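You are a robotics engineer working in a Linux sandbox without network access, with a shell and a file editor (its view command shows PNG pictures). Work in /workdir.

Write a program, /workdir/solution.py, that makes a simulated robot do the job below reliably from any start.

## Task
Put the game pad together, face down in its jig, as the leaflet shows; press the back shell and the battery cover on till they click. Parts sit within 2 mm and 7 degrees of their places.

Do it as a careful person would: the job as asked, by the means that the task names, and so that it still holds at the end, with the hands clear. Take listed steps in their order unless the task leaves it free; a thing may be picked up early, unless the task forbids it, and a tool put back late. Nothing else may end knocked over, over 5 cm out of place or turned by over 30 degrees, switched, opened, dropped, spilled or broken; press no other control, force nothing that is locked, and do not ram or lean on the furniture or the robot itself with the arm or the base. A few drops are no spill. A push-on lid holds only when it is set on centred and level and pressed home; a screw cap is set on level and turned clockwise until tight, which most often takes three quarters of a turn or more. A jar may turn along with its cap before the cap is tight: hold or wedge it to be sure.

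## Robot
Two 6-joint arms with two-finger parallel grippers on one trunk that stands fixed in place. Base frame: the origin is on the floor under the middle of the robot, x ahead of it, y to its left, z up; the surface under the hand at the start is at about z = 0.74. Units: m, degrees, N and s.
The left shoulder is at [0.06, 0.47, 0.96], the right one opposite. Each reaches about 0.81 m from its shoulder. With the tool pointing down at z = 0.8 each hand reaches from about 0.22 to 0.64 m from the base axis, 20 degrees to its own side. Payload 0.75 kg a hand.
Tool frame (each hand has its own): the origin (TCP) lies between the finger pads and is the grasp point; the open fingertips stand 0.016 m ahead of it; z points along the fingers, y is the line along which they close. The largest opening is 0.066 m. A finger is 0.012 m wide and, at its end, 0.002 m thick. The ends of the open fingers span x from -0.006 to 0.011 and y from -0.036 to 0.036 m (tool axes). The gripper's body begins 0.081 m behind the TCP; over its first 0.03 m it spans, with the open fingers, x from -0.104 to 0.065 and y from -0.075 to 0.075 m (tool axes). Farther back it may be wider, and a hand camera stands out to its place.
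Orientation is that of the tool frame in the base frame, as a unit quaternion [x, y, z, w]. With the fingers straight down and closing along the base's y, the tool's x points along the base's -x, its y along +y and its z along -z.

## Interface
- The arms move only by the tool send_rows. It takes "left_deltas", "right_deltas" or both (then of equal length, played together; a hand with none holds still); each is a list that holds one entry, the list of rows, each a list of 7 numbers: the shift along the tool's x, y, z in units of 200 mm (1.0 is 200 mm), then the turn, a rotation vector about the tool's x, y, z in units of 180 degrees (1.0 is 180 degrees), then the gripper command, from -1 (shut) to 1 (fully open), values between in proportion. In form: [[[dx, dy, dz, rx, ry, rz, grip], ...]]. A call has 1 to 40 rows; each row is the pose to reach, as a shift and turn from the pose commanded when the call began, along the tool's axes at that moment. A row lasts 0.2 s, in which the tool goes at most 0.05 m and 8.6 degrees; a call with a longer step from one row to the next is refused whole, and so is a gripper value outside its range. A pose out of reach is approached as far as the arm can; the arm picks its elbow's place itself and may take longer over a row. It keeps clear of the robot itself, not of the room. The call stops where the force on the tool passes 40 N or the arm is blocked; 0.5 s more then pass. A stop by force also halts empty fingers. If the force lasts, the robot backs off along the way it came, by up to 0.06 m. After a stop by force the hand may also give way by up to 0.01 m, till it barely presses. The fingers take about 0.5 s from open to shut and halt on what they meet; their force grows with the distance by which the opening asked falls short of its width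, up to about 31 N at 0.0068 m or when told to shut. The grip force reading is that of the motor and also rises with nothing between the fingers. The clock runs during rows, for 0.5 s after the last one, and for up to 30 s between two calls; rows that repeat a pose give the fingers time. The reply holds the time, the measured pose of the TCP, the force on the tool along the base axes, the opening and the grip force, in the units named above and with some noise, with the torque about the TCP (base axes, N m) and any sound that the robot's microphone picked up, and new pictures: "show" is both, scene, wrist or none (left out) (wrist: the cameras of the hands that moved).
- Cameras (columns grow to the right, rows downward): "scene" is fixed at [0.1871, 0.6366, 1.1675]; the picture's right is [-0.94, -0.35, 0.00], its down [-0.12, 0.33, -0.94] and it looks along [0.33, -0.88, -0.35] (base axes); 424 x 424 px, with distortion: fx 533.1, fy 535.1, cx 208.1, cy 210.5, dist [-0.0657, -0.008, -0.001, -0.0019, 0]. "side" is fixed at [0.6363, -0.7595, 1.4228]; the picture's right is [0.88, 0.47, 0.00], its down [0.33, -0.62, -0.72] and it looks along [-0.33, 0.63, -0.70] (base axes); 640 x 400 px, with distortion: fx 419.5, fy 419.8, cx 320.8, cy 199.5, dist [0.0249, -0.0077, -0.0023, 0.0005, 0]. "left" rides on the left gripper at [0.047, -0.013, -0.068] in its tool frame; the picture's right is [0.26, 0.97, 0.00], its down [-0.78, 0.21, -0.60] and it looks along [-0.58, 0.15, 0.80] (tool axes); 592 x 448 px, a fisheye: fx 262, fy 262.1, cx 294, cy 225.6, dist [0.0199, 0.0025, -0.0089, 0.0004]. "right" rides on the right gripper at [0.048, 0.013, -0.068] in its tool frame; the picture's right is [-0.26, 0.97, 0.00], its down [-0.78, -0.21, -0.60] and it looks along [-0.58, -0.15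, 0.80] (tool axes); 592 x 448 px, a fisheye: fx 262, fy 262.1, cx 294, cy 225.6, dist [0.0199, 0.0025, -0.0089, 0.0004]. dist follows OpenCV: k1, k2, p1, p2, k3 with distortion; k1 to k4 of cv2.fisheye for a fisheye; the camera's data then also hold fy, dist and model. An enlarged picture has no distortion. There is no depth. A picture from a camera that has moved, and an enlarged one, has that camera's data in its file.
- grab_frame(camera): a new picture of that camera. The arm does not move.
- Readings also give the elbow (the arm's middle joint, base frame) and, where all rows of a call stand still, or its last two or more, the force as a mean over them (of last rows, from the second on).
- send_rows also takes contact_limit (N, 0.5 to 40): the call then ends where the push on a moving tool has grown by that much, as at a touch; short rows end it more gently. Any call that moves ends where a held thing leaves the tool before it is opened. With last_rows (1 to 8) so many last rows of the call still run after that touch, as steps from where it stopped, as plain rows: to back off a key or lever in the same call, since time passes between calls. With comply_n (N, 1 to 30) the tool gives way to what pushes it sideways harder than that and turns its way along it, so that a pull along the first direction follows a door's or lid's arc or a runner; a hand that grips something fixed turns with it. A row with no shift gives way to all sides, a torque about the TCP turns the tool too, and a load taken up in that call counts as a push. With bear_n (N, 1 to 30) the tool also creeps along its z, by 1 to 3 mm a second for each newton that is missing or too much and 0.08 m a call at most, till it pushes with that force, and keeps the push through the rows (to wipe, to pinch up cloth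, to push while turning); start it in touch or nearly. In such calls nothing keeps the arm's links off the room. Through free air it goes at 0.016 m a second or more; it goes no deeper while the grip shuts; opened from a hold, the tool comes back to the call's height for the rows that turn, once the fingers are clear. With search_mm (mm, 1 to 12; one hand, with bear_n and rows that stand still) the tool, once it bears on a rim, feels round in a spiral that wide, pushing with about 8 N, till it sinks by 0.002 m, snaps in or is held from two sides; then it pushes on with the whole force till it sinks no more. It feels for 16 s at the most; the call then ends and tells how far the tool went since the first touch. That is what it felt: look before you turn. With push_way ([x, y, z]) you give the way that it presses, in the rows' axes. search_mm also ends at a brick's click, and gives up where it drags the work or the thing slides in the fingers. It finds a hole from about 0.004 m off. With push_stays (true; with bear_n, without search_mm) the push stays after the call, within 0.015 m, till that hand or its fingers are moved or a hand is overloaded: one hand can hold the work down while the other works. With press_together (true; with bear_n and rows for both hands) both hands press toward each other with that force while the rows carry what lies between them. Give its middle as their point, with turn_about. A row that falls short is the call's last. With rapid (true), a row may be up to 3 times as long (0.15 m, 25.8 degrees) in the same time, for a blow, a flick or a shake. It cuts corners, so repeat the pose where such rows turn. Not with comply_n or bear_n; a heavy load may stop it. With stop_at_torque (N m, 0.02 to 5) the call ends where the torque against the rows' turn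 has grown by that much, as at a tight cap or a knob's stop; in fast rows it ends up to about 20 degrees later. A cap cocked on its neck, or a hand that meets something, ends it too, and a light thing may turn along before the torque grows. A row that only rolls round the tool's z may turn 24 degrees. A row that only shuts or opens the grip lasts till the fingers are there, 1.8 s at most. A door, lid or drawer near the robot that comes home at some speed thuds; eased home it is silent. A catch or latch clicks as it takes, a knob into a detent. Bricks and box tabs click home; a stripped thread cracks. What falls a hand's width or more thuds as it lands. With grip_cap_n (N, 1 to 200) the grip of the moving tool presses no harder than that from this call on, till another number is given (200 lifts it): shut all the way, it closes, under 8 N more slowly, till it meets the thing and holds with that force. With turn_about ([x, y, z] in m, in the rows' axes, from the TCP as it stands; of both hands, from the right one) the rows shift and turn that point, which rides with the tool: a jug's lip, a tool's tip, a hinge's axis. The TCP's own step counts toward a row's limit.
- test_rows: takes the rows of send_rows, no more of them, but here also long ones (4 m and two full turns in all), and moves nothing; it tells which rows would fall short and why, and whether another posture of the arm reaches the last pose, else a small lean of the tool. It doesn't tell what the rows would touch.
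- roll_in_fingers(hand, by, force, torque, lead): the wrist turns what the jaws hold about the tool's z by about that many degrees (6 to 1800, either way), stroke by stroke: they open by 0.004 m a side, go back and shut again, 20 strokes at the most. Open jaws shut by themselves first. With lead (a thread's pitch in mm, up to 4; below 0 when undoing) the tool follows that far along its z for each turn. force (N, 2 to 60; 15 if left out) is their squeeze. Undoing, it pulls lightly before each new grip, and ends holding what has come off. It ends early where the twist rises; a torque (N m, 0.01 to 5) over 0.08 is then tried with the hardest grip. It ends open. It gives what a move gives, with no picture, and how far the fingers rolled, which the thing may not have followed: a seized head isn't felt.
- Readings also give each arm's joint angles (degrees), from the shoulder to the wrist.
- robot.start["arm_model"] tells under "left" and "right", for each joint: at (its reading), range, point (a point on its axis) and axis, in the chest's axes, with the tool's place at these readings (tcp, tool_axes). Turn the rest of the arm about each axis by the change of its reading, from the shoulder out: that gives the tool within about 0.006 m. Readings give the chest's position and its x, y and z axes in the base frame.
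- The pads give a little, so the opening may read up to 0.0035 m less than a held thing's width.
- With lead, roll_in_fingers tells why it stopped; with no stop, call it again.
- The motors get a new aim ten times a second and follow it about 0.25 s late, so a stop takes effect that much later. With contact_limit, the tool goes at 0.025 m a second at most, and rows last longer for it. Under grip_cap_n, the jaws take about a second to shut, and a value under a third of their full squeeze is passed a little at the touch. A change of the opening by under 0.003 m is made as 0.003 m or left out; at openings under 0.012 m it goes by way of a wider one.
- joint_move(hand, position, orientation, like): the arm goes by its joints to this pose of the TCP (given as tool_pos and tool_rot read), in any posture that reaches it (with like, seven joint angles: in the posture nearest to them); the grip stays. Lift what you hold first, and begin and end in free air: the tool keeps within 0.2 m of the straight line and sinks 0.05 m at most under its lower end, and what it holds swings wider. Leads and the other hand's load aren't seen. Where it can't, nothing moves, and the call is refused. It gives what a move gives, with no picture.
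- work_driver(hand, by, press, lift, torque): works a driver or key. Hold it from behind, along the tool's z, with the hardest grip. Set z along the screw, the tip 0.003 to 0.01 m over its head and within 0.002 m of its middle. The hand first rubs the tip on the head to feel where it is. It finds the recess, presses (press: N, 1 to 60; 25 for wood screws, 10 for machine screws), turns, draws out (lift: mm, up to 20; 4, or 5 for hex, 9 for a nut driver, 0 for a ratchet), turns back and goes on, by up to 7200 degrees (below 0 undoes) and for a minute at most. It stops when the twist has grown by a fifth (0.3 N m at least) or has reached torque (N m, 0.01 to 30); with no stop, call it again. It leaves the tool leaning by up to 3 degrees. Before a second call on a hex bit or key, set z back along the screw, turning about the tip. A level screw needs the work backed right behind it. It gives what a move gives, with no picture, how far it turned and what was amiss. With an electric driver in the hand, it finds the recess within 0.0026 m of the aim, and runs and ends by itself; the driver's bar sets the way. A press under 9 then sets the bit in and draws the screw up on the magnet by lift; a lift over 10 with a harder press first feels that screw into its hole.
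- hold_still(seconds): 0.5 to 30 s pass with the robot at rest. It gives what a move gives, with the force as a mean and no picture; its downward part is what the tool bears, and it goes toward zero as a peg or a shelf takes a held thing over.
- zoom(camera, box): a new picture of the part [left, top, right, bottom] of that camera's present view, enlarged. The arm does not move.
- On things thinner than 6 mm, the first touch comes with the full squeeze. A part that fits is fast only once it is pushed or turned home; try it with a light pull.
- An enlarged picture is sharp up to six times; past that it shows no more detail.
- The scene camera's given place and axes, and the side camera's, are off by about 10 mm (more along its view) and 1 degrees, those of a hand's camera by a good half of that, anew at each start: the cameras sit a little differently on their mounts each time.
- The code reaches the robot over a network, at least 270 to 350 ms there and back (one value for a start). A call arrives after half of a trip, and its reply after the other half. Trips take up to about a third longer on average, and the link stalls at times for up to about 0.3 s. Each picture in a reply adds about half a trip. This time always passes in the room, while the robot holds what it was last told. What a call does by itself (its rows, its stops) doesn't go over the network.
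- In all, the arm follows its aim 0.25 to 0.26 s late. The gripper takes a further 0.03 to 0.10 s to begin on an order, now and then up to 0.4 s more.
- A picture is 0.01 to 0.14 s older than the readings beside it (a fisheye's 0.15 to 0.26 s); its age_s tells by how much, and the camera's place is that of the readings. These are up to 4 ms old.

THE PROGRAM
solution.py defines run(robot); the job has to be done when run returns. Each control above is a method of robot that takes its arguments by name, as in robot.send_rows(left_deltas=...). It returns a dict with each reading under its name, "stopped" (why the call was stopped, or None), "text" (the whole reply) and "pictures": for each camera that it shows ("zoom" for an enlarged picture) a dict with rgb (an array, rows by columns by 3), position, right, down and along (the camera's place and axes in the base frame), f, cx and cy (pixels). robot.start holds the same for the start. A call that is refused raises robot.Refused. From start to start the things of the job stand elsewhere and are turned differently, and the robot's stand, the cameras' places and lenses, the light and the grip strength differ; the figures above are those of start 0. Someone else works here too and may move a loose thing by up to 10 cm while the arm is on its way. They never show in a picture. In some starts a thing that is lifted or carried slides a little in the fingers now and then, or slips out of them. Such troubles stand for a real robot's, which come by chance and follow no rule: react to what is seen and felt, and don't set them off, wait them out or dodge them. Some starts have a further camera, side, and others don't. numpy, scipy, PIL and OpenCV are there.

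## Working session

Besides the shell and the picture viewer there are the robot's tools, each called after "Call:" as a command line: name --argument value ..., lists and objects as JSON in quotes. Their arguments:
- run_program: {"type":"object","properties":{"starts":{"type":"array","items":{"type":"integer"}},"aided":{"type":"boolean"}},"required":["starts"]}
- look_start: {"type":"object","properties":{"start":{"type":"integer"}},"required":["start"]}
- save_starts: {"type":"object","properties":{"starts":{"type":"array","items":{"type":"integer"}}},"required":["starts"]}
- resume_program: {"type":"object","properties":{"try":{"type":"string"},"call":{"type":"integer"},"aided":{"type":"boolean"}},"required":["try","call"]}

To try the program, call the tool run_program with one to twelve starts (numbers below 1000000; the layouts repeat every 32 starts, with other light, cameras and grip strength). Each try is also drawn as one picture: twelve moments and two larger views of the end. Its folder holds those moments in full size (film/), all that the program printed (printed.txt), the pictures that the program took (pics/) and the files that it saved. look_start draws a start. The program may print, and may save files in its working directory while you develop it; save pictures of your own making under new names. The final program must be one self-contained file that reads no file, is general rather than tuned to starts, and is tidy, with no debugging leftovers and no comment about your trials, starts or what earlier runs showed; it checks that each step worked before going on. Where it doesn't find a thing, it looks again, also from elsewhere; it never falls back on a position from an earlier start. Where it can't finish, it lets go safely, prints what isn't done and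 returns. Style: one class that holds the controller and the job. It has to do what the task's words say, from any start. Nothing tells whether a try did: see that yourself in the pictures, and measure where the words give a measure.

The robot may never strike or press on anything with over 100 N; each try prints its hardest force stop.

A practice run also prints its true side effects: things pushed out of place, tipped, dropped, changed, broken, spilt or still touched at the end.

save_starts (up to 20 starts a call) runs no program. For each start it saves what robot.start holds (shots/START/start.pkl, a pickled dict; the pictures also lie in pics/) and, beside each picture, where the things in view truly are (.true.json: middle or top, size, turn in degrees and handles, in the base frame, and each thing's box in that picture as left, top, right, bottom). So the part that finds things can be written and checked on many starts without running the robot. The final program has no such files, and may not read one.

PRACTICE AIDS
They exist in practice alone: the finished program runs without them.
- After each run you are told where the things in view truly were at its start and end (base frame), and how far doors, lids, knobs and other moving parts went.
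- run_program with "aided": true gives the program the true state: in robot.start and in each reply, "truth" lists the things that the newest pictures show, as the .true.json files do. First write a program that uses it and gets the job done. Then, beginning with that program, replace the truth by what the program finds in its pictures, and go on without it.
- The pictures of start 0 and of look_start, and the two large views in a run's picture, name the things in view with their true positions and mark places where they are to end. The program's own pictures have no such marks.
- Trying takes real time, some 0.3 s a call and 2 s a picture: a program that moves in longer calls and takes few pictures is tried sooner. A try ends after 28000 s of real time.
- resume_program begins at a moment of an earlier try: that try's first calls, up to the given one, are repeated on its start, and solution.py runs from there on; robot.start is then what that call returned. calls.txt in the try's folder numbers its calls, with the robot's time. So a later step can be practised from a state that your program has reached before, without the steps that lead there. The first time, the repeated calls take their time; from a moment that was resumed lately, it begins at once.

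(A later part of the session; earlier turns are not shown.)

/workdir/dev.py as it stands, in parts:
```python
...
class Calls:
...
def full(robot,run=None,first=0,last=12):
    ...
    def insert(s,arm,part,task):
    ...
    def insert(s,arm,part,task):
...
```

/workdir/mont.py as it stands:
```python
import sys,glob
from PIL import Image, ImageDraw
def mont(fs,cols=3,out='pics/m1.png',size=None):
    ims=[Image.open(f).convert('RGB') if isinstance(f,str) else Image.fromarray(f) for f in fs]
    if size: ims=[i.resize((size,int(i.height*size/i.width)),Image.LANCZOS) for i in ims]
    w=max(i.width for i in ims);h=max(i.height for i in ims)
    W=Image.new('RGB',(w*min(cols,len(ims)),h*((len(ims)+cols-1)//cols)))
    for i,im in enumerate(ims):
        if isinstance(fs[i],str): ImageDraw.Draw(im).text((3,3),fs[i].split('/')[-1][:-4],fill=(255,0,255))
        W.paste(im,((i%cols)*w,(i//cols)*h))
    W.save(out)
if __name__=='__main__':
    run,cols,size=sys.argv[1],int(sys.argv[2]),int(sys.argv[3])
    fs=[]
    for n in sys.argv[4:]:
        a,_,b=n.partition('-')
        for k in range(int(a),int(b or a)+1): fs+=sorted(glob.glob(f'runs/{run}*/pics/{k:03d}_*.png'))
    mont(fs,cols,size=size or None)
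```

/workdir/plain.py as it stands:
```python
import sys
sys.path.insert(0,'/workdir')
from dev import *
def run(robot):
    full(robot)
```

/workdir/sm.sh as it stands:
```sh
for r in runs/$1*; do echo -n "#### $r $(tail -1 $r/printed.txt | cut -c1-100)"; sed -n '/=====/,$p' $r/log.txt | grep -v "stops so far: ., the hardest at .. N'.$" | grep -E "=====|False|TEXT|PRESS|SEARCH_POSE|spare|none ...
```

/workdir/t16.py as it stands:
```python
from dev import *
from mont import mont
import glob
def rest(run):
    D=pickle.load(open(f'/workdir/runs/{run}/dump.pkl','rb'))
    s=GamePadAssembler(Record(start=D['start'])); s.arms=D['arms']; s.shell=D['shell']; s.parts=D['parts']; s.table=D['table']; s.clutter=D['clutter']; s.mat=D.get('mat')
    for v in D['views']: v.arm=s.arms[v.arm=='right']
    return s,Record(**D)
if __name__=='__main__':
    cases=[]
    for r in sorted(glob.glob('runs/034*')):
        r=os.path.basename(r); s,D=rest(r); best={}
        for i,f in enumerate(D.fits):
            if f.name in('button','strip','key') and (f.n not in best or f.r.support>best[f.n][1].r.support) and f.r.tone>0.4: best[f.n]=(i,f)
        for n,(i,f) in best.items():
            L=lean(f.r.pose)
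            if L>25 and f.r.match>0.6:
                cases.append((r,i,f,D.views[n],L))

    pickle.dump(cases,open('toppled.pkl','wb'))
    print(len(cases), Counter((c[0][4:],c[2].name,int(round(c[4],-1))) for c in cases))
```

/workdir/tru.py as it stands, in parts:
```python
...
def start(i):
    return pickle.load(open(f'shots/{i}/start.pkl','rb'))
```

View /workdir/pics/m2.png

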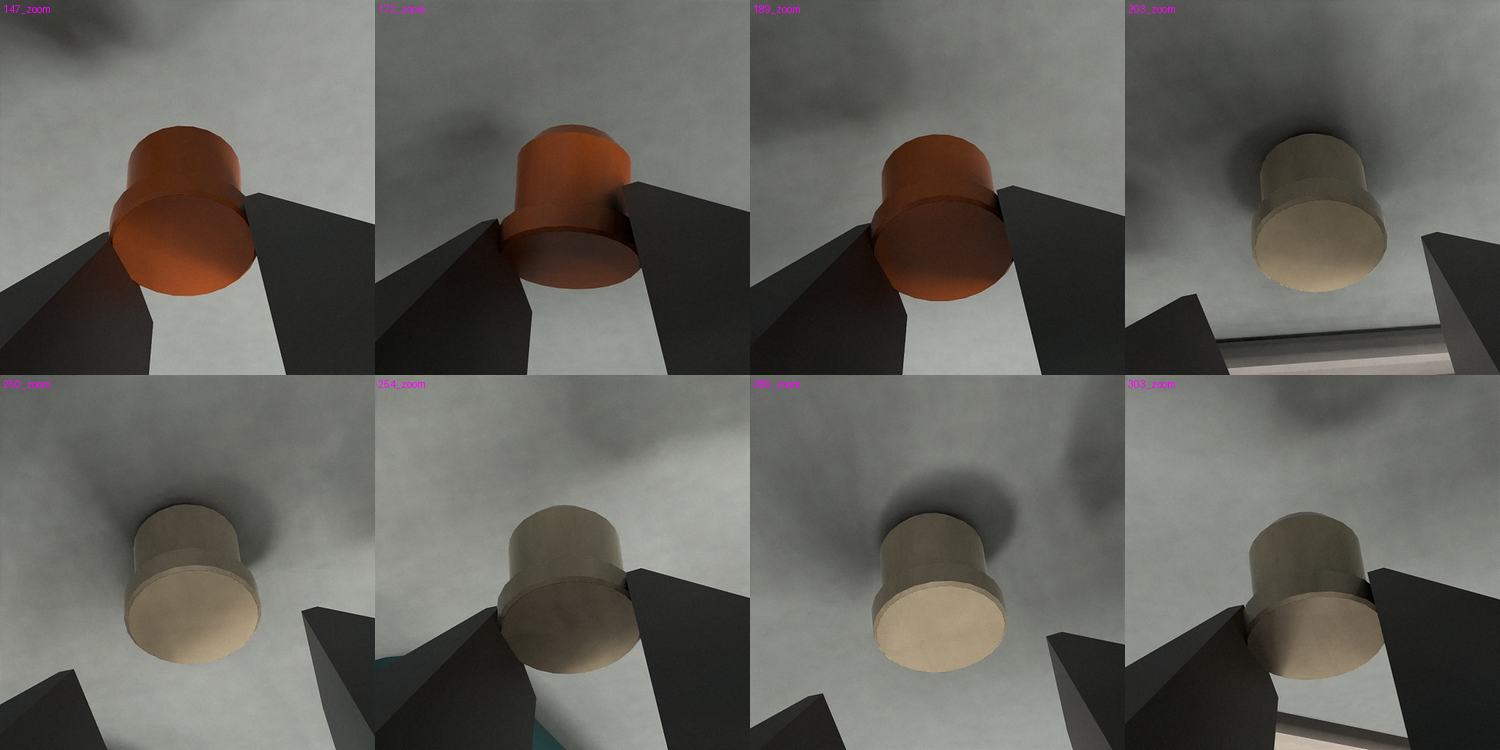

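View /workdir/pics/m1.png

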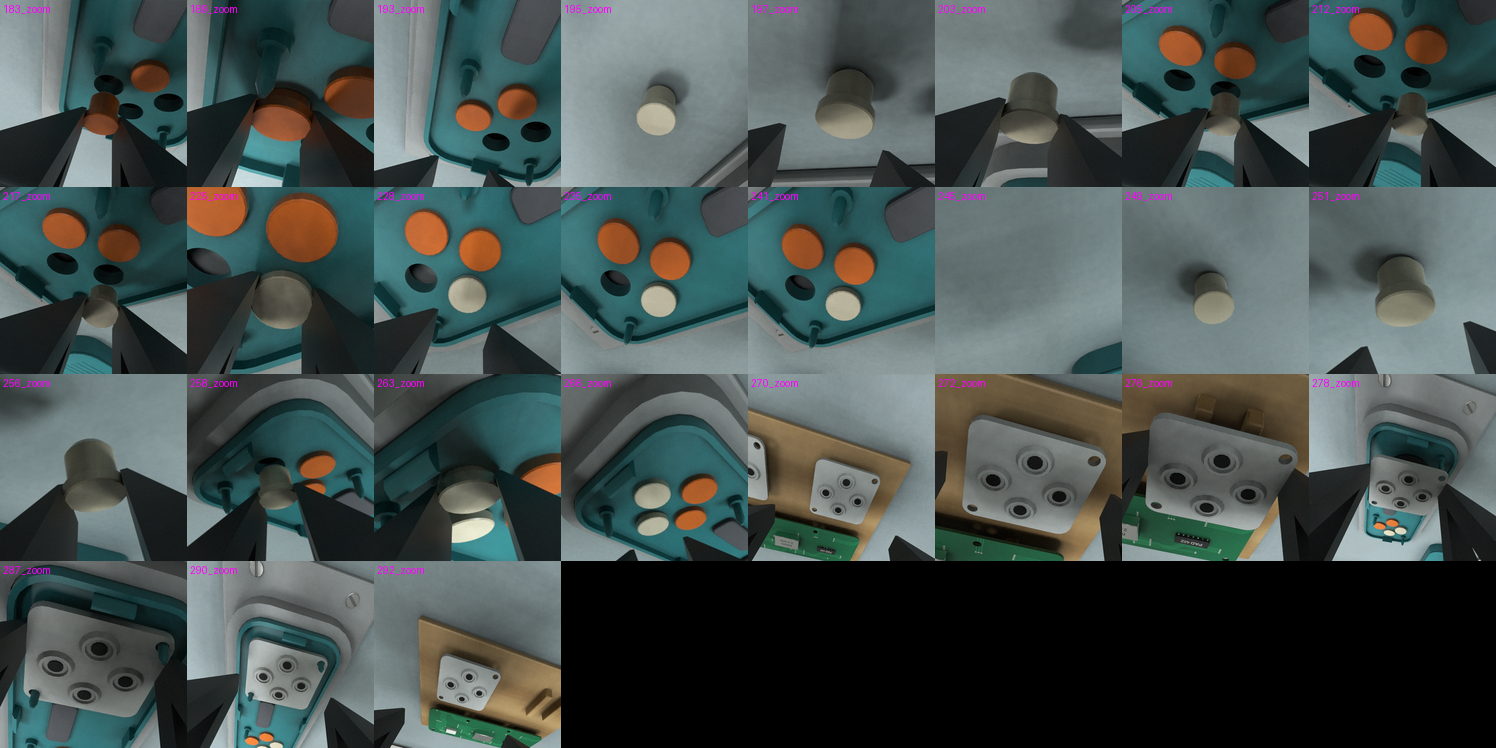

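```bash
cd /workdir && ls runs | sed 's/_start.*//' | uniq -c | awk '{printf "%s:%s ",$2,$1}'; echo; for r in runs/03[0-7]* runs/02[5-9]*; do [ -f $r/log.txt ] || continue; grep -q "TEXT dropped" $r/log.txt && continue; awk -v r=${r#runs/} '/=====/{k=$4 $5} /STOP/{s=s" "k"@"$1":"$3$4$5$6$7$8} /HELD False/{s=s" "k"@"$1":HF"$4} END{if(s)print r,s}' $r/log.txt; done | cut -c1-400
```

```text
030:12 034:8 035:12 036:10 037:12 038:8 039:1 040:1 041:8 042:1 043:1 044:1 045:12 046:1 047:1 048:1 049:1 050:12 
030_start3  covercall@1031.8:stoppedinrow16(righthand): covercall@1048.9:stoppedinrow15(righthand): covercall@1064.6:stoppedinrow15(righthand): covercall@1178.9:stoppedinrow15(righthand): covercall@1194.8:stoppedinrow16(righthand): covercall@1210.5:stoppedinrow15(righthand): covercall@1326.2:stoppedinrow15(righthand):
035_start69  rubbercall@600.3:stoppedinrow14(righthand): rubbercall@600.3:HF0.0
035_start70  backshell@621.7:stoppedinrow23(righthand): backshell@621.7:HF0.0
037_start17  rubbercall@670.1:stoppedinrow15(righthand): rubbercall@670.1:HF0.0
```

```bash
cd /workdir && cp plain.py solution.py; for r in runs/050*; do echo -n "$r joint_moves: "; grep joint_move $r/calls.txt | awk '{printf "%s ",$1}'; echo; done
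```

```text
runs/050_start224 joint_moves: 1 3 301 348 
runs/050_start227 joint_moves: 1 3 354 408 
runs/050_start229 joint_moves: 1 3 304 378 
runs/050_start231 joint_moves: 1 3 284 337 
runs/050_start233 joint_moves: 1 3 311 385 
runs/050_start235 joint_moves: 1 3 283 331 
runs/050_start236 joint_moves: 1 3 286 336 
runs/050_start239 joint_moves: 1 3 222 344 400 
runs/050_start240 joint_moves: 1 3 216 248 261 
runs/050_start241 joint_moves: 1 3 324 386 
runs/050_start243 joint_moves: 1 3 318 391 
runs/050_start245 joint_moves: 1 3 68 333 389 
```

```bash
cd /workdir && cat > show.py <<'EOF'
def run(robot):
    print('\n'.join(l for l in robot.start['text'].split('\n') if not l.startswith(('left','chest','right_elbow'))))
EOF
cp show.py solution.py
```

```text
(no output)
```

Call:
resume_program --try "050_start240" --call 171

```text
start 240: the program ran to its end; ended at 409 s after 0 calls; force stops 0; side effects: none; picture: runs/051_start240/film.png
truly, at the start (base frame, m): orange pad button middle [0.404, -0.115, 0.746], turned 150.0 degrees; cream pad button middle [0.402, -0.319, 0.746], turned -113.0 degrees; cream pad button middle [0.457, -0.123, 0.746], turned 173.0 degrees; orange pad button middle [0.641, -0.308, 0.746], turned -73.0 degrees; direction key middle [0.374, 0.064, 0.746], turned 73.0 degrees; start key strip middle [0.636, 0.089, 0.745], turned 120.0 degrees; contact rubber middle [0.501, 0.224, 0.756], turned -97.0 degrees; contact rubber middle [0.492, 0.148, 0.756], turned -97.0 degrees; pad circuit board middle [0.557, 0.178, 0.758], turned -97.0 degrees; battery pack middle [0.44, 0.026, 0.744], turned 58.0 degrees; back shell middle [0.521, -0.271, 0.749], turned 178.0 degrees; battery cover middle [0.381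, -0.238, 0.746], turned 28.0 degrees; polish bottle middle [0.35, -0.432, 0.776], turned -95.0 degrees; alcohol bottle middle [0.425, -0.432, 0.783], turned -80.0 degrees; swab tube middle [0.505, -0.431, 0.783], turned -85.0 degrees; front shell middle [0.525, -0.05, 0.759], turned -90.0 degrees
truly, at the end (base frame, m): orange pad button middle [0.525, -0.08, 0.753], turned 79.0 degrees; cream pad button middle [0.402, -0.319, 0.746], turned -113.0 degrees; cream pad button middle [0.475, -0.12, 0.746], turned -166.0 degrees; orange pad button middle [0.513, -0.092, 0.753], turned -59.0 degrees; direction key middle [0.525, -0.008, 0.753], turned 90.0 degrees; start key strip middle [0.519, -0.049, 0.753], turned 90.0 degrees; contact rubber middle [0.501, 0.224, 0.756], turned -97.0 degrees; contact rubber middle [0.492, 0.148, 0.756], turned -97.0 degrees; pad circuit board middle [0.557, 0.178, 0.758], turned -97.0 degrees; battery pack middle [0.44, 0.026, 0.744], turned 58.0 degrees; back shell middle [0.521, -0.271, 0.749], turned 178.0 degrees; battery cover middle [0.381, -0.238, 0.746], turned 28.0 degrees; front shell middle [0.525, -0.05, 0.759], turned -90.0 degrees; yellow lead middle [0.422, 0.431, 0.743]; alcohol bottle middle [0.425, -0.432, 0.783], turned -80.0 degrees; swab tube middle [0.505, -0.431, 0.783], turned -85.0 degrees
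time_s: 408.6
right_tool_pos: [0.454, -0.1235, 0.7698]
right_tool_rot: [-0.085, 0.973, 0.056, 0.209]
right_ft_force: [0.5, 2.8, -1.0]
right_mean force: [0.9, 1.29, -1.14]
right_ft_torque: [-0.08, 0.01, 0.0]
right_opening: 0.0
right_grip_force: 4.0
right_joint angles: [45.2, 38.0, 0.0, 96.0, -24.9, 25.2, 55.9]
right joints allow a turn about the tool's z of: [120.0, -230.0]
```

Call:
resume_program --try "050_start240" --call 247

```text
start 240: the program ran to its end; ended at 652 s after 0 calls; force stops 0; side effects: pad key is still touched; picture: runs/052_start240/film.png
truly, at the start (base frame, m): orange pad button middle [0.404, -0.115, 0.746], turned 150.0 degrees; cream pad button middle [0.402, -0.319, 0.746], turned -113.0 degrees; cream pad button middle [0.457, -0.123, 0.746], turned 173.0 degrees; orange pad button middle [0.641, -0.308, 0.746], turned -73.0 degrees; direction key middle [0.374, 0.064, 0.746], turned 73.0 degrees; start key strip middle [0.636, 0.089, 0.745], turned 120.0 degrees; contact rubber middle [0.501, 0.224, 0.756], turned -97.0 degrees; contact rubber middle [0.492, 0.148, 0.756], turned -97.0 degrees; pad circuit board middle [0.557, 0.178, 0.758], turned -97.0 degrees; battery pack middle [0.44, 0.026, 0.744], turned 58.0 degrees; back shell middle [0.521, -0.271, 0.749], turned 178.0 degrees; battery cover middle [0.381, -0.238, 0.746], turned 28.0 degrees; polish bottle middle [0.35, -0.432, 0.776], turned -95.0 degrees; alcohol bottle middle [0.425, -0.432, 0.783], turned -80.0 degrees; swab tube middle [0.505, -0.431, 0.783], turned -85.0 degrees; front shell middle [0.525, -0.05, 0.759], turned -90.0 degrees
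truly, at the end (base frame, m): orange pad button middle [0.525, -0.08, 0.753], turned 79.0 degrees; cream pad button middle [0.402, -0.32, 0.746], turned -117.0 degrees; cream pad button middle [0.493, -0.181, 0.746], turned 104.0 degrees; orange pad button middle [0.513, -0.092, 0.753], turned -59.0 degrees; direction key middle [0.525, -0.008, 0.753], turned 90.0 degrees; start key strip middle [0.519, -0.05, 0.753], turned 90.0 degrees; contact rubber middle [0.501, 0.224, 0.756], turned -97.0 degrees; contact rubber middle [0.492, 0.148, 0.756], turned -97.0 degrees; pad circuit board middle [0.557, 0.178, 0.758], turned -97.0 degrees; battery pack middle [0.44, 0.026, 0.744], turned 58.0 degrees; back shell middle [0.521, -0.271, 0.749], turned 178.0 degrees; battery cover middle [0.381, -0.238, 0.746], turned 28.0 degrees; alcohol bottle middle [0.425, -0.432, 0.783], turned -80.0 degrees; polish bottle middle [0.35, -0.432, 0.776], turned -95.0 degrees; swab tube middle [0.505, -0.431, 0.783], turned -85.0 degrees; contact spray can middle [0.585, -0.43, 0.792], turned -105.0 degrees
time_s: 652.1
right_tool_pos: [0.3915, -0.3178, 0.7632]
right_tool_rot: [0.402, 0.886, -0.08, 0.217]
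right_ft_force: [-4.2, -1.8, 0.2]
right_mean force: [-1.75, -1.38, -0.83]
right_ft_torque: [0.12, -0.04, 0.09]
right_opening: 0.0118
right_grip_force: 23.2
right_joint angles: [38.8, 27.2, 0.0, 122.0, -47.3, 37.5, 127.6]
right joints allow a turn about the tool's z of: [40.0, -300.0]
```

Call:
resume_program --try "050_start240" --call 260

```text
start 240: the program ran to its end; ended at 681 s after 0 calls; force stops 0; side effects: pad key is still touched; picture: runs/053_start240/film.png
truly, at the start (base frame, m): orange pad button middle [0.404, -0.115, 0.746], turned 150.0 degrees; cream pad button middle [0.402, -0.319, 0.746], turned -113.0 degrees; cream pad button middle [0.457, -0.123, 0.746], turned 173.0 degrees; orange pad button middle [0.641, -0.308, 0.746], turned -73.0 degrees; direction key middle [0.374, 0.064, 0.746], turned 73.0 degrees; start key strip middle [0.636, 0.089, 0.745], turned 120.0 degrees; contact rubber middle [0.501, 0.224, 0.756], turned -97.0 degrees; contact rubber middle [0.492, 0.148, 0.756], turned -97.0 degrees; pad circuit board middle [0.557, 0.178, 0.758], turned -97.0 degrees; battery pack middle [0.44, 0.026, 0.744], turned 58.0 degrees; back shell middle [0.521, -0.271, 0.749], turned 178.0 degrees; battery cover middle [0.381, -0.238, 0.746], turned 28.0 degrees; polish bottle middle [0.35, -0.432, 0.776], turned -95.0 degrees; alcohol bottle middle [0.425, -0.432, 0.783], turned -80.0 degrees; swab tube middle [0.505, -0.431, 0.783], turned -85.0 degrees; front shell middle [0.525, -0.05, 0.759], turned -90.0 degrees
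truly, at the end (base frame, m): orange pad button middle [0.525, -0.08, 0.753], turned 79.0 degrees; cream pad button middle [0.53, -0.093, 0.769], turned -74.0 degrees; cream pad button middle [0.493, -0.181, 0.746], turned 104.0 degrees; orange pad button middle [0.513, -0.092, 0.753], turned -59.0 degrees; direction key middle [0.525, -0.008, 0.753], turned 90.0 degrees; start key strip middle [0.519, -0.05, 0.753], turned 90.0 degrees; contact rubber middle [0.501, 0.224, 0.756], turned -97.0 degrees; contact rubber middle [0.492, 0.148, 0.756], turned -97.0 degrees; pad circuit board middle [0.557, 0.178, 0.758], turned -97.0 degrees; battery pack middle [0.44, 0.026, 0.744], turned 58.0 degrees; back shell middle [0.521, -0.271, 0.749], turned 178.0 degrees; battery cover middle [0.381, -0.238, 0.746], turned 28.0 degrees; front shell middle [0.525, -0.05, 0.759], turned -90.0 degrees; leaflet middle [0.784, -0.05, 0.873], turned -90.0 degrees; yellow lead middle [0.422, 0.431, 0.743]; ribbed rest middle [0.528, 0.182, 0.747], turned -97.0 degrees
time_s: 680.4
right_tool_pos: [0.5308, -0.0945, 0.7897]
right_tool_rot: [0.043, 0.968, 0.033, 0.246]
right_ft_force: [-4.6, -5.4, -1.1]
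right_ft_torque: [0.17, -0.09, 0.1]
right_opening: 0.0118
right_grip_force: 23.4
right_joint angles: [44.3, 48.6, 0.0, 71.1, -27.6, 40.7, 67.3]
right joints allow a turn about the tool's z of: [100.0, -240.0]
```

```bash
cd /workdir && cat > solution.py <<'EOF'
import sys
sys.path.insert(0,'/workdir')
from dev import *
def run(robot):
    full(robot,last=6)
EOF
```

```text
(no output)
```

Call:
run_program --starts '[240]'

```text
start 240: the program ran to its end; ended at 845 s after 329 calls; force stops 0; side effects: none; picture: runs/054_start240/film.png
truly, at the start (base frame, m): orange pad button middle [0.404, -0.115, 0.746], turned 150.0 degrees; cream pad button middle [0.402, -0.319, 0.746], turned -113.0 degrees; cream pad button middle [0.457, -0.123, 0.746], turned 173.0 degrees; orange pad button middle [0.641, -0.308, 0.746], turned -73.0 degrees; direction key middle [0.374, 0.064, 0.746], turned 73.0 degrees; start key strip middle [0.636, 0.089, 0.745], turned 120.0 degrees; contact rubber middle [0.501, 0.224, 0.756], turned -97.0 degrees; contact rubber middle [0.492, 0.148, 0.756], turned -97.0 degrees; pad circuit board middle [0.557, 0.178, 0.758], turned -97.0 degrees; battery pack middle [0.44, 0.026, 0.744], turned 58.0 degrees; back shell middle [0.521, -0.271, 0.749], turned 178.0 degrees; battery cover middle [0.381, -0.238, 0.746], turned 28.0 degrees; polish bottle middle [0.35, -0.432, 0.776], turned -95.0 degrees; alcohol bottle middle [0.425, -0.432, 0.783], turned -80.0 degrees; swab tube middle [0.505, -0.431, 0.783], turned -85.0 degrees; front shell middle [0.525, -0.05, 0.759], turned -90.0 degrees
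truly, at the end (base frame, m): orange pad button middle [0.525, -0.08, 0.753], turned -72.0 degrees; cream pad button middle [0.525, -0.104, 0.753], turned -6.0 degrees; cream pad button middle [0.537, -0.092, 0.753], turned -126.0 degrees; orange pad button middle [0.513, -0.091, 0.753], turned -59.0 degrees; direction key middle [0.525, -0.008, 0.753], turned 0.0 degrees; start key strip middle [0.519, -0.05, 0.753], turned 90.0 degrees; contact rubber middle [0.501, 0.224, 0.756], turned -97.0 degrees; contact rubber middle [0.492, 0.148, 0.756], turned -97.0 degrees; pad circuit board middle [0.557, 0.178, 0.758], turned -97.0 degrees; battery pack middle [0.44, 0.026, 0.744], turned 58.0 degrees; back shell middle [0.521, -0.271, 0.749], turned 178.0 degrees; battery cover middle [0.381, -0.238, 0.746], turned 28.0 degrees; polish bottle middle [0.35, -0.432, 0.776], turned -95.0 degrees; alcohol bottle middle [0.425, -0.432, 0.783], turned -80.0 degrees; yellow lead middle [0.422, 0.431, 0.743]; swab tube middle [0.505, -0.431, 0.783], turned -85.0 degrees
done 835.6
```

```bash
cd /workdir && grep fingers runs/054_start240/log.txt | cut -c1-110; sh sm.sh 054 | sed -E 's/< *[0-9.]+ SEARCH_POSE True[^>]*>/o/g' | cut -c1-1500; sed -n '/===== 2 /,$p' runs/054_start240/log.txt | grep -E -B3 -A4 "SET_GRIP" | grep -vE "^--|PICK_UP" | cut -c1-150 | head -90
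```

```text
  31.1 fit0 v4 fingers m1.00 t0.26 d [-2.72 -0.6   4.63] [ 0.2   0.08 -0.03]
  31.1 fit1 v4 fingers m1.00 t0.26 d [ 4.21 -2.43 -5.01] [ 0.21  0.07 -0.01]
  31.1 fit2 v4 fingers m1.00 t0.26 d [-9.65  1.22 14.26] [ 0.19  0.07 -0.04]
  58.5 fit3 v9 fingers m0.99 t0.26 d [ 9.26 -0.67 -8.46] [-0.19  0.36 -0.09]
  58.5 fit4 v9 fingers m0.99 t0.26 d [ 16.18   1.17 -18.09] [-0.19  0.34 -0.09]
  58.5 fit5 v9 fingers m0.99 t0.26 d [ 2.33 -2.51  1.16] [-0.18  0.35 -0.08]
#### runs/054_start240 done 835.6 |dire psspssspssss < 355.2 INSERT False>p. |star R op. |oran < 537.3 HELD False 0.0 chg [ 0. -0. 0. 0. -0. 0.] [65.4 -119.3 17.6 > < 537.3 PICK_UP False> < 542.8 SEARCH_POSE False [412.8 -112.8 741.0 y-88.1 t1.2] 0.78 86> < 550.5 SEARCH_POSE False [409.7 -113.1 746.5 y-41.5 t80.1] 0.79 113> < 550.5 EXAMINE False [409.7 -113.1 746.5 y-41.5 t80.1]> oR ops. |oran p. |crea ops.ppt. |crea ops. |rubb 
 529.0 fit106 v55 button m0.96 t1.00 d [ 0.13 -0.29  0.18] [-0.07 -0.19 -0.25]
 531.8   mv r [ 404. -117.  751.] err [-0.   -0.72 -1.09] [-0.03  0.2  -0.28] F [1.7, 1.9, -2.0] rch 433
 533.4   cr 4 [0.51 0.23 0.55] [ 0.09 -0.04 -0.02] 
 535.1 SET_GRIP 0 -> 0.0 22.6
 537.3   mv r [ 406. -117.  769.] err [-0.25  0.05  0.41] [-0.11  0.   -0.17] F [1.4, 1.0, -2.2] rch 433
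 537.3 HELD False 0.0 chg [ 0. -0.  0.  0. -0.  0.] [65.4 -119.3 17.6 y0.1 t0.3]
 539.0 PLAN orange button [406.1 -119.8 741.2 y-90.4 t0.3] right c3.0 w13 l7.5 tilt25 off [-3.  0.] 
 578.6   cr 3 [-0.05  1.45  2.37] [-0.55  0.09 -0.11] 
 580.5   cr 4 [ 0.32  0.01 -1.72] [-0.27  0.36 -0.17] 
 582.4   cr 4 [-0.86 -0.59 -1.26] [-0.44  0.64  0.09] 
 583.8 SET_GRIP 0 -> 11.799999999999999 23.1
 586.1   mv r [ 415. -108.  762.] err [-1.42 -1.54 -5.34] [0.03 0.56 0.01] F [-0.7, -0.7, -2.6] rch 584
 586.1 fit171 v61 button m0.96 t0.76 d [ 0.39 -0.5  -1.02] [-0.31 -2.57  0.06]
 586.1 HELD True 11.8 chg [ 1.13 -0.16  0.13  1.26  0.32 -2.25] [59.9 -116.2 18.1 y51.5 t81.4]
 623.0   mv r [396. -82. 759.] err [-1.76 -1.04 -0.63] [0.18 0.12 0.14] F [-3.7, -7.2, -0.7] rch 442
 623.0 fit200 v64 button m0.96 t1.00 d [-0.49  0.71  0.27] [0.4  0.07 0.15]
 625.7   mv r [395. -82. 751.] err [-0.26  0.74  0.31] [-0.07 -0.06 -0.21] F [1.7, 3.4, -1.0] rch 442
 627.1 SET_GRIP 0 -> 11.799999999999999 23.3
 629.4   mv r [396. -81. 767.] err [-0.1   0.64  1.41] [-0.22 -0.06  0.13] F [-0.3, -1.4, -1.2] rch 442
 629.4 fit201 v65 button m0.97 t1.00 d [-1.92  0.69 -0.02] [ 0.25 -0.06  0.62]
 629.4 HELD True 11.8 chg [ 1.85  0.16 -0.84 -0.5   0.   -0.45] [27.1 -134.9 17.3 y120.0 t0.9]
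 672.0   mv r [ 642. -315.  757.] err [-1.02  0.08 -0.54] [-0.03 -0.07  0.03] F [6.7, 1.8, -2.5] rch 528
 672.0 fit211 v71 button m0.95 t1.00 d [0.08 0.   0.29] [0.12 0.1  0.11]
 674.8   mv r [ 642. -315.  749.] err [0.19 0.16 0.47] [-0.02  0.06 -0.05] F [6.0, 2.6, -0.8] rch 530
 676.1 SET_GRIP 0 -> 11.799999999999999 23.2
 678.4   mv r [ 643. -315.  765.] err [ 1.45 -0.26  0.71] [ 0.23 -0.26 -0.  ] F [8.6, 1.7, -2.2] rch 530
 678.4 fit212 v72 button m0.98 t1.00 d [-1.07 -0.24 -0.22] [-0.29  0.25  0.12]
 678.4 HELD True 11.8 chg [ 1.06  0.08 -0.14  0.16  0.32 -0.18] [258.9 117.2 14.6 y91.0 t0.5]
 709.5 fit240 v77 button m0.89 t1.00 d [-0.65 -0.5  -0.28] [-0.31  0.34  0.72]
 712.5   mv r [ 459. -127.  751.] err [-0.24 -0.16 -1.19] [0.16 0.01 0.03] F [-1.1, -0.2, -1.9] rch 446
 714.3   cr 4 [ 0.12 -0.21 -0.56] [ 0.19 -0.04  0.08] 
 715.7 SET_GRIP 0 -> 11.5 23.5
 718.0   mv r [ 459. -127.  765.] err [-0.75  0.94  0.54] [-0.28  0.14 -0.31] F [-3.2, -3.8, -2.6] rch 447
 718.0 fit241 v78 button m0.93 t1.00 d [0.35 0.86 0.66] [ 0.52 -0.26  0.4 ]
 718.0 HELD True 11.5 chg [-1.04  0.14 -0.27 -0.21 -0.58 -0.34] [71.4 -68.4 16.2 y47.8 t0.7]
 786.4 fit280 v85 button m0.94 t1.00 d [-0.04  0.45  0.02] [ 0.11  0.08 -0.02]
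 789.4   mv r [ 402. -324.  750.] err [-0.96  1.2  -0.62] [-0.08  0.22  0.08] F [0.1, -0.7, -3.2] rch 332
 791.2   cr 3 [-0.45  0.21 -0.27] [ 0.09 -0.03  0.25] 
 792.7 SET_GRIP 0 -> 11.5 23.5
 795.0   mv r [ 401. -324.  765.] err [ 0.51  0.42 -0.41] [-0.21  0.09  0.02] F [1.2, 1.2, -1.5] rch 332
 795.0 fit281 v86 button m0.98 t1.00 d [-0.69  0.29  0.13] [0.97 0.55 0.7 ]
 795.0 HELD True 11.5 chg [ 0.48  0.3  -0.31 -1.25  0.29 -0.29] [267.3 -123.3 14.4 y47.5 t1.6]
```

```bash
cd /workdir && for r in runs/054* runs/037* runs/035*; do echo -n "${r#runs/} "; grep -E "SET_GRIP (30|66)" $r/log.txt | awk '{printf "%.1f ",$5}'; echo -n "| "; sed -n '/===== 2 /,/===== 6 /p' $r/log.txt | grep "SET_GRIP 0" | awk '{printf "%.1f ",$5}';  echo -n "| "; sed -n '/===== 9 /,/===== 10 /p' $r/log.txt | grep "SET_GRIP 0" | awk '{printf "%.1f ",$5}'; echo -n "| "; grep fingers $r/log.txt | awk 'NR==1||NR==4' | sed -E 's/.*fingers (m....).* d (\[[^]]*\]).*/\1 \2/' | tr '\n' ' ' | tr -s ' '; echo; done; python -c "
from mont import *
mont(['runs/054_start240/f/%03d.jpg'%i for i in (0,3,106,201,212,241)],3,size=500)"
```

```text
054_start240 30.1 65.9 30.1 65.9 | 0.0 11.8 11.8 11.8 11.5 11.5 | | m1.00 [-2.72 -0.6 4.63] m0.99 [ 9.26 -0.67 -8.46] 
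037_start16 30.1 65.9 30.1 65.9 | 11.8 11.8 11.8 11.8 | 57.6 | m1.00 [ 0.1 -1.77 2.01] m1.00 [-7.65 1.7 9.48] 
037_start17 30.0 65.9 30.0 65.9 | 12.1 11.7 11.7 11.7 | 57.3 | m1.00 [-4.61 0.69 1.71] m0.98 [-6.86 -5.03 6.07] 
037_start18 29.9 65.9 29.9 65.9 | 11.9 11.9 11.9 11.9 | 57.6 | m1.00 [-0.49 2.17 10.49] m0.99 [2.13 2.55 5.95] 
037_start19 30.0 65.9 30.0 65.9 | 11.7 11.7 11.7 11.7 | 57.3 | m1.00 [-7.77 0.55 2.56] m1.00 [3.66 0.33 2.31] 
037_start20 30.0 65.9 30.0 65.9 | 11.8 12.0 11.8 11.8 | 57.6 | m0.99 [ 4.79 4.28 -3.17] m1.00 [-4.08 -1.04 6.11] 
037_start21 29.9 66.1 29.9 66.1 | 11.9 11.6 11.9 11.9 | 57.4 | m1.00 [ 1.85 -2.65 -6.93] m1.00 [ 3.79 2.78 -7.1 ] 
037_start48 30.0 66.1 30.0 66.1 | 11.8 11.8 11.8 11.8 | 57.4 | m1.00 [ 3.31 1.67 -4.45] m1.00 [ 8.62 2.5 -6.28] 
037_start49 30.0 65.9 30.0 65.9 | 12.0 11.8 11.8 11.8 | 57.6 | m1.00 [-1.11 -4.77 -3.2 ] m0.99 [-9.63 -5.79 7.12] 
037_start50 30.0 66.1 30.0 66.1 | 11.8 11.8 11.8 11.8 | 57.4 | m1.00 [-1.65 1.6 5.46] m0.99 [-2.9 -1.02 -3.82] 
037_start51 30.0 66.0 30.0 66.0 | 12.0 12.0 12.0 12.0 | 57.6 | m0.99 [ 7.15 -0.25 -9.26] m1.00 [ 1.66 -4.04 2.04] 
037_start52 30.0 66.0 30.0 66.0 | 11.8 11.8 11.8 11.8 | 57.5 | m0.99 [ 8.71 -5.82 -7.82] m0.99 [-6.11 -7.03 10.2 ] 
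037_start53 30.0 66.1 30.0 66.1 | 11.8 11.8 11.8 12.0 | 57.4 | m0.99 [-1.17 2.31 3.03] m0.99 [ 5.04 1.79 -6.52] 
035_start3 30.0 65.9 30.0 65.9 | 11.8 11.9 11.8 11.8 11.8 | 57.5 | m0.97 [ 8.55 0.53 -8.05] m1.00 [-1.39 0.17 1.63] 
035_start33 30.0 66.0 30.0 66.0 | 11.9 11.9 11.8 11.9 | 57.5 | m0.99 [-0.35 -2.84 -3.48] m1.00 [-0.08 -0.31 9.93] 
035_start39 29.9 66.0 29.9 66.0 | 11.7 12.0 11.7 11.7 | 57.5 | m0.99 [-5.81 3.44 20.56] m1.00 [-3.24 -2.91 0.89] 
035_start40 29.9 65.9 29.9 65.9 | 11.9 11.9 11.9 11.5 | 57.2 | m1.00 [ 4.79 -0.15 -8.28] m0.99 [1.05 0.37 0.99] 
035_start64 29.9 66.1 29.9 66.1 | 11.9 11.9 11.9 11.9 | 57.4 | m1.00 [ 4.98 -7.15 -16.38] m1.00 [-2.24 4.78 0.26] 
035_start66 29.9 66.0 29.9 66.0 | 11.9 11.9 11.9 12.1 | 57.4 | m1.00 [ 0.38 -5.11 1.01] m1.00 [-1.29 1.79 -1.31] 
035_start69 30.0 66.0 30.0 66.0 | 11.8 11.8 12.0 11.8 | 57.5 | m1.00 [-2.48 3.11 0.52] m1.00 [-1.61 3.64 -1.79] 
035_start70 29.9 66.1 29.9 66.1 | 11.9 11.9 11.9 11.9 | 57.4 57.4 | m1.00 [ 4.56 4.52 -13.65] m0.99 [-2.85 0.02 9.16] 
035_start73 29.9 66.0 29.9 66.0 | 11.9 11.9 11.9 11.9 | 57.5 | m1.00 [ 7.25 -9.43 -15.78] m1.00 [-2.12 -1.03 -1.52] 
035_start74 30.1 66.1 30.1 66.1 | 11.9 11.9 11.9 11.9 | 57.4 | m1.00 [-6.91 -3.23 6.36] m1.00 [-0.35 -2.03 -2.96] 
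035_start76 30.0 66.0 30.0 66.0 | 11.8 11.8 12.0 12.0 | 57.5 | m1.00 [-3.2 1.96 -1.93] m0.99 [ 4.67 -5.1 -10.06] 
035_start79 30.1 66.1 30.1 66.1 | 11.7 11.9 11.9 11.9 | 57.4 | m1.00 [ 3.46 2.34 -4.7 ] m1.00 [-6.67 -3.84 2.12] 
```

View /workdir/pics/m1.png

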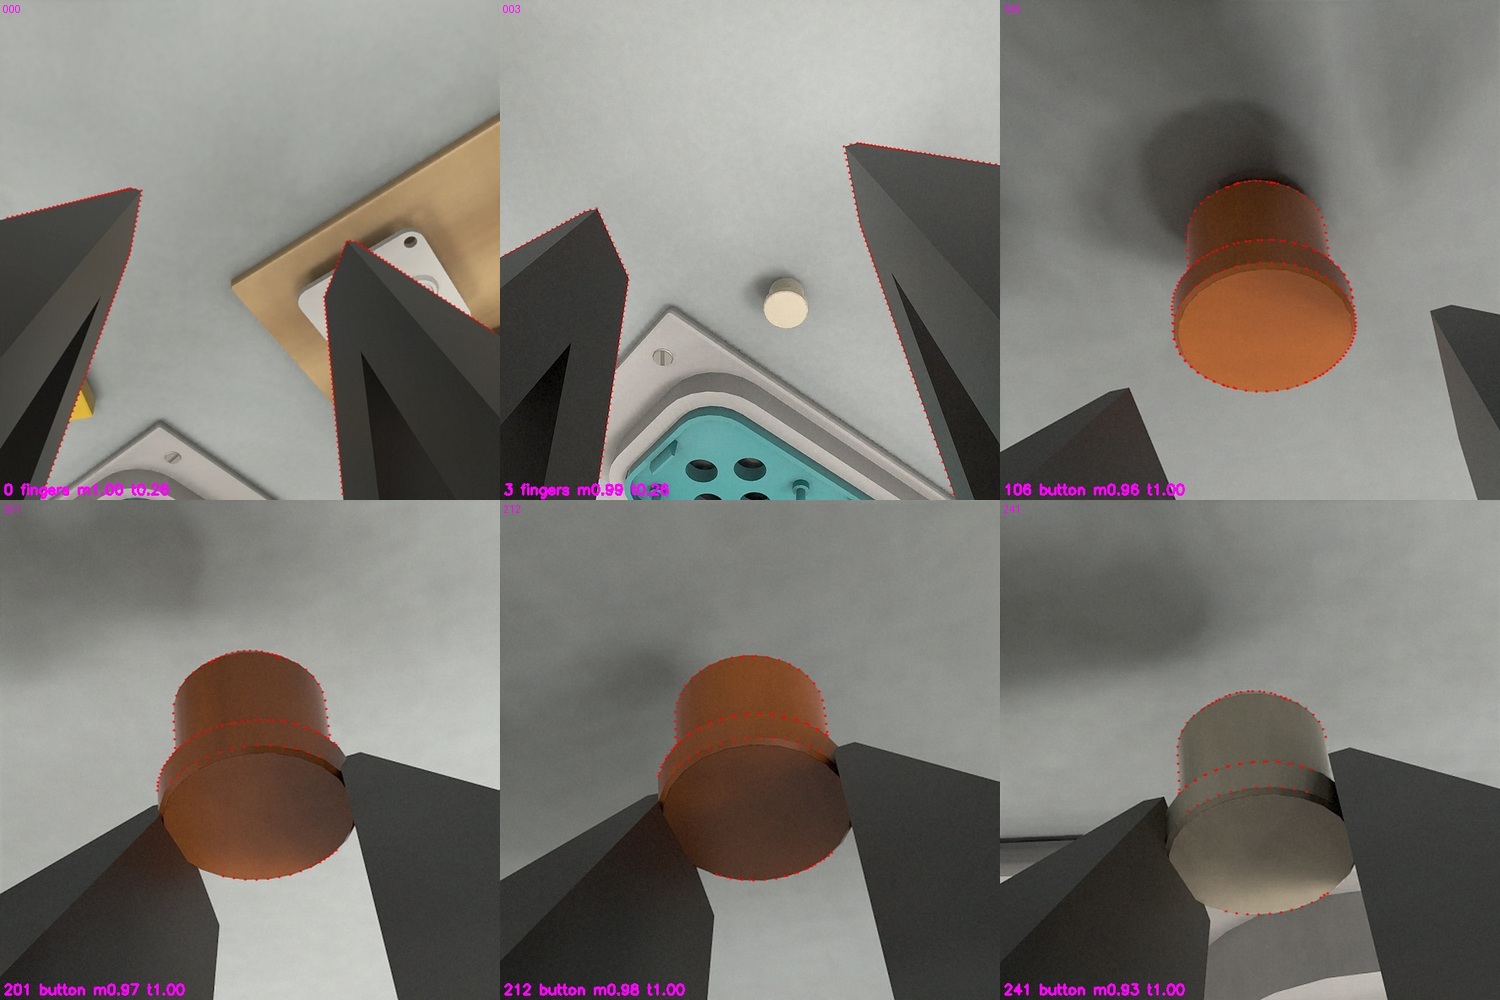

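```bash
cd /workdir && grep " cal " runs/054_start240/log.txt | tail -1; grep " cal " runs/037_start48/log.txt | tail -1; python - <<'EOF'
from t16 import *
for r in ('054_start240','037_start48','037_start16'):
    S,D=rest(r)
    for a in S.arms: print(r,a.name,np.degrees(a.errors[:6]).round(1),a.errors[6:9].round(1),np.degrees(a.errors[9:]).round(2),'bias',np.degrees(a.bias).round(2),'slack',np.degrees(a.slack).round(2))
EOF
sed -n '/===== 0 /,/===== 1 /p' runs/054_start240/log.txt | grep -E "PLAN|SET_GRIP|HELD|PROBE|BEST|INSERT|SEATING| cr " | cut -c1-150 | head -60
```

```text
 139.1 cal [526.07 -55.62 741.16] rms [0.18 0.21 0.35 0.05 0.06 0.04]
 134.0 cal [525.45 -56.37 740.59] rms [0.18 0.19 0.21 0.09 0.07 0.04]
054_start240 left [ 1.7  0.2 -0.4 -2.4 -2.2 -4.9] [-0.6 -0.2  0.2] [0.14 0.02 0.15] bias [-0.03 -0.08 -0.02 -0.06  0.05 -0.04] slack [-0.02 -0.   -0.03  0.03  0.01  0.01]
054_start240 right [ 0.2  0.3 -0.4 -2.6  1.4 -2.6] [ 0.1 -0.1  0.4] [ 0.11 -0.16 -0.18] bias [ 0.06  0.01 -0.19 -0.12  0.07  0.16] slack [-0.03 -0.05 -0.05  0.13  0.04 -0.06]
037_start48 left [ 1.8  0.3 -0.5 -2.4 -2.2 -4.9] [-0.6 -0.1 -0.2] [0.16 0.06 0.17] bias [-0.03 -0.08  0.04 -0.06 -0.05 -0.09] slack [-0.01 -0.02 -0.03  0.08  0.02 -0.01]
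037_start48 right [ 0.2  0.3 -0.2 -2.6  1.4 -2.6] [-0.1 -0.5 -0.3] [-0.06 -0.08 -0.1 ] bias [ 0.05 -0.15  0.15  0.02 -0.13  0.11] slack [-0.02 -0.04 -0.04  0.12  0.03  0.14]
037_start16 left [ 1.8  0.2 -0.4 -2.3 -2.2 -4.9] [-0.6 -0.1  0.2] [0.06 0.01 0.14] bias [ 0.01  0.03 -0.12 -0.1  -0.03  0.04] slack [-0.03 -0.04 -0.06  0.12  0.04  0.08]
037_start16 right [ 0.3  0.2 -0.2 -2.7  1.5 -2.4] [-0.  -0.7 -0.5] [-0.23 -0.1  -0.12] bias [-0.01 -0.03  0.01  0.02  0.06  0.02] slack [-0.04 -0.04 -0.05  0.07  0.02 -0.03]
 139.1 PLAN direction key [377.3 59.2 741.2 y-45.0 t0.0] right c4.6 w31 l7.3 tilt35 off [-2.  2.] 
 152.5 PLAN direction key [376.0 60.0 741.9 y-18.4 t0.1] right c4.7 w31 l7.3 tilt35 off [2. 2.] 
 165.3   cr 4 [-0.19  1.63  0.52] [-0.2  -0.05 -0.14] 
 167.2   cr 3 [-0.47  0.71  0.38] [-0.06  0.18  0.01] 
 168.4 SET_GRIP 0 -> 29.8 22.5
 170.6 HELD True 29.8 chg [ 0.41  0.1  -0.16 -0.91  0.8  -0.29] [-114.5 -151.5 16.9 y73.4 t1.3]
 170.6 BEST_SEAT [-42.0 0.0 7.5 y90.0 t0.0]
 176.6 HELD True 29.4 chg [ 0.11 -0.13  0.29  0.98  0.08  1.7 ] [-41.7 0.8 23.4 y88.0 t0.2]
 181.0   cr 4 [ 0.3  -1.15 -1.4 ] [0.29 0.37 0.01] 
 182.9   cr 4 [1.28 0.8  2.68] [ 0.1  -0.24 -0.1 ] 
 185.0   cr 4 [ 0.07 -0.5   1.09] [ 0.13  0.27 -0.09] 
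 187.6 PROBE 4 [0.76 0.94 3.41] [ 0.    0.07 -0.06] 
 189.5 HELD True 29.4 chg [-0.08 -0.03  0.1  -0.02  0.   -0.26] [-43.0 0.4 22.7 y90.4 t0.2]
 192.5   cr 4 [-0.35 -1.16 -0.42] [0.13 0.35 0.18] 
 194.2   cr 3 [1.58 0.56 1.58] [ 0.26 -0.36  0.2 ] 
 196.1   cr 4 [-0.65 -0.04  0.31] [-0.02  0.19 -0.14] 
 204.8 PROBE 4 [1.61 1.21 2.98] [ 0.05 -0.21 -0.13] stir2.5 [0.99 1.22]
 206.6 HELD True 29.4 chg [ 0.06  0.04 -0.09 -0.45  0.56 -0.24] [-42.3 0.3 21.7 y90.5 t0.5]
 209.7   cr 4 [-0.37 -0.51 -0.85] [-0.49  0.66  0.31] 
 211.3   cr 3 [-0.01  0.26 -0.09] [-0.59  0.42  0.4 ] 
 219.9 PROBE 4 [0.35 0.78 2.9 ] [-0.52  0.51  0.11] stir4 [2.11 2.07]
 221.8 HELD True 29.4 chg [-0.07  0.    0.03  0.09 -0.29 -0.24] [-42.1 -0.3 22.2 y90.3 t0.4]
 224.8   cr 4 [-0.82 -1.3  -1.86] [0.27 0.01 0.14] 
 226.6   cr 4 [1.01 1.17 1.91] [ 0.19 -0.87  0.2 ] 
 228.5   cr 4 [-0.43 -0.69 -1.59] [ 0.26 -0.16 -0.23] 
 230.4 PROBE 4 [-0.03  1.01 -0.23] [ 0.   -0.56 -0.32] 
 232.1   cr 3 [-0.33 -0.13 -0.89] [ 0.19 -0.26  0.11] 
 240.6 PROBE 4 [0.36 0.07 2.91] [ 0.42 -0.14  0.03] stir4 [2.35 2.61]
 242.4 HELD True 29.4 chg [-0.04 -0.07 -0.01  0.78  0.55  1.5 ] [-42.0 -0.2 21.1 y88.0 t0.8]
 247.3   cr 4 [-1.49 -1.06 -1.01] [-0.04  0.56 -0.22] 
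 249.2   cr 3 [0.75 1.15 1.47] [ 0.04 -0.4   0.13] 
 251.1   cr 4 [-0.87 -0.64 -0.11] [0.02 0.3  0.08] 
 252.8   cr 3 [0.55 1.19 1.57] [-0.02 -0.35 -0.12] 
 254.7   cr 3 [ 0.84 -0.09  1.17] [ 0.21 -0.13 -0.19] 
 263.5 PROBE 4 [-0.76  0.24  2.7 ] [-0.09  0.52 -0.07] stir4 [2.61 2.66]
 265.4 HELD True 29.4 chg [-0.02 -0.05 -0.16  0.33 -0.14  0.53] [-42.3 0.5 22.7 y89.2 t0.1]
 268.6   cr 4 [-0.68 -0.4  -0.35] [ 0.17  0.31 -0.41] 
 270.7   cr 3 [-0.41 -0.18 -0.27] [0.2  0.17 0.06] 
 279.6 PROBE 4 [0.46 0.71 3.24] [ 0.26  0.12 -0.24] stir4 [2.08 2.83]
 281.6 HELD True 29.4 chg [-0.12  0.04  0.   -0.62  0.01 -0.53] [-42.7 0.4 22.3 y91.0 t0.2]
 284.8   cr 4 [ 0.   -1.24 -1.48] [-0.44  0.3   0.66] 
 286.6   cr 4 [0.29 0.5  1.46] [-0.72 -0.14  0.51] 
 288.5   cr 4 [-0.27 -1.06 -1.69] [-0.5   0.32  0.48] 
 290.3 PROBE 4 [-0.22  0.84  1.39] [-0.82 -0.09  0.27] 
 292.2   cr 3 [-0.83  0.47  0.84] [-0.89  0.01  0.25] 
 293.9   cr 3 [0.42 0.83 1.49] [-0.74 -0.3   0.62] 
 302.8 PROBE 4 [ 0.02 -0.58  2.91] [-0.55  0.44  0.33] stir4 [2.4  3.32]
 304.7 HELD True 29.4 chg [-0.15 -0.06 -0.07  0.7  -0.2   0.31] [-42.7 0.8 22.9 y89.2 t0.5]
 307.9   cr 4 [-0.38 -0.47 -1.32] [ 0.77  0.06 -0.34] 
 309.5   cr 4 [ 0.24 -0.55 -0.04] [ 0.9  -0.05 -0.19] 
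 318.2 PROBE 4 [-0.81  1.07  2.88] [ 0.95  0.07 -0.54] stir4 [2.42 2.92]
 320.1 HELD True 29.4 chg [-0.05  0.06 -0.41 -0.68  0.29  0.08] [-42.2 -1.0 22.4 y90.3 t0.6]
 323.2   cr 4 [ 0.54 -0.49 -0.72] [-0.28  0.14  0.46] 
 324.9   cr 3 [ 0.42 -0.44 -0.55] [-0.29  0.13  0.46] 
 333.5 PROBE 4 [ 0.83 -0.1   3.05] [-0.21  0.27 -0.02] stir4 [1.85 3.66]
 335.3 HELD True 29.4 chg [-0.07 -0.02 -0.03  0.47  0.1   0.31] [-43.5 -0.2 23.8 y89.4 t0.2]
 338.7   cr 4 [0.38 1.34 1.41] [ 0.58 -0.23 -0.7 ] 
 340.5   cr 4 [-1.76  0.31 -0.29] [ 0.36  0.32 -0.68] 
 342.5   cr 3 [0.44 0.84 1.17] [ 0.66 -0.22 -0.36] 
 344.4   cr 3 [ 0.17 -0.17  0.84] [ 0.82  0.07 -0.44] 
```

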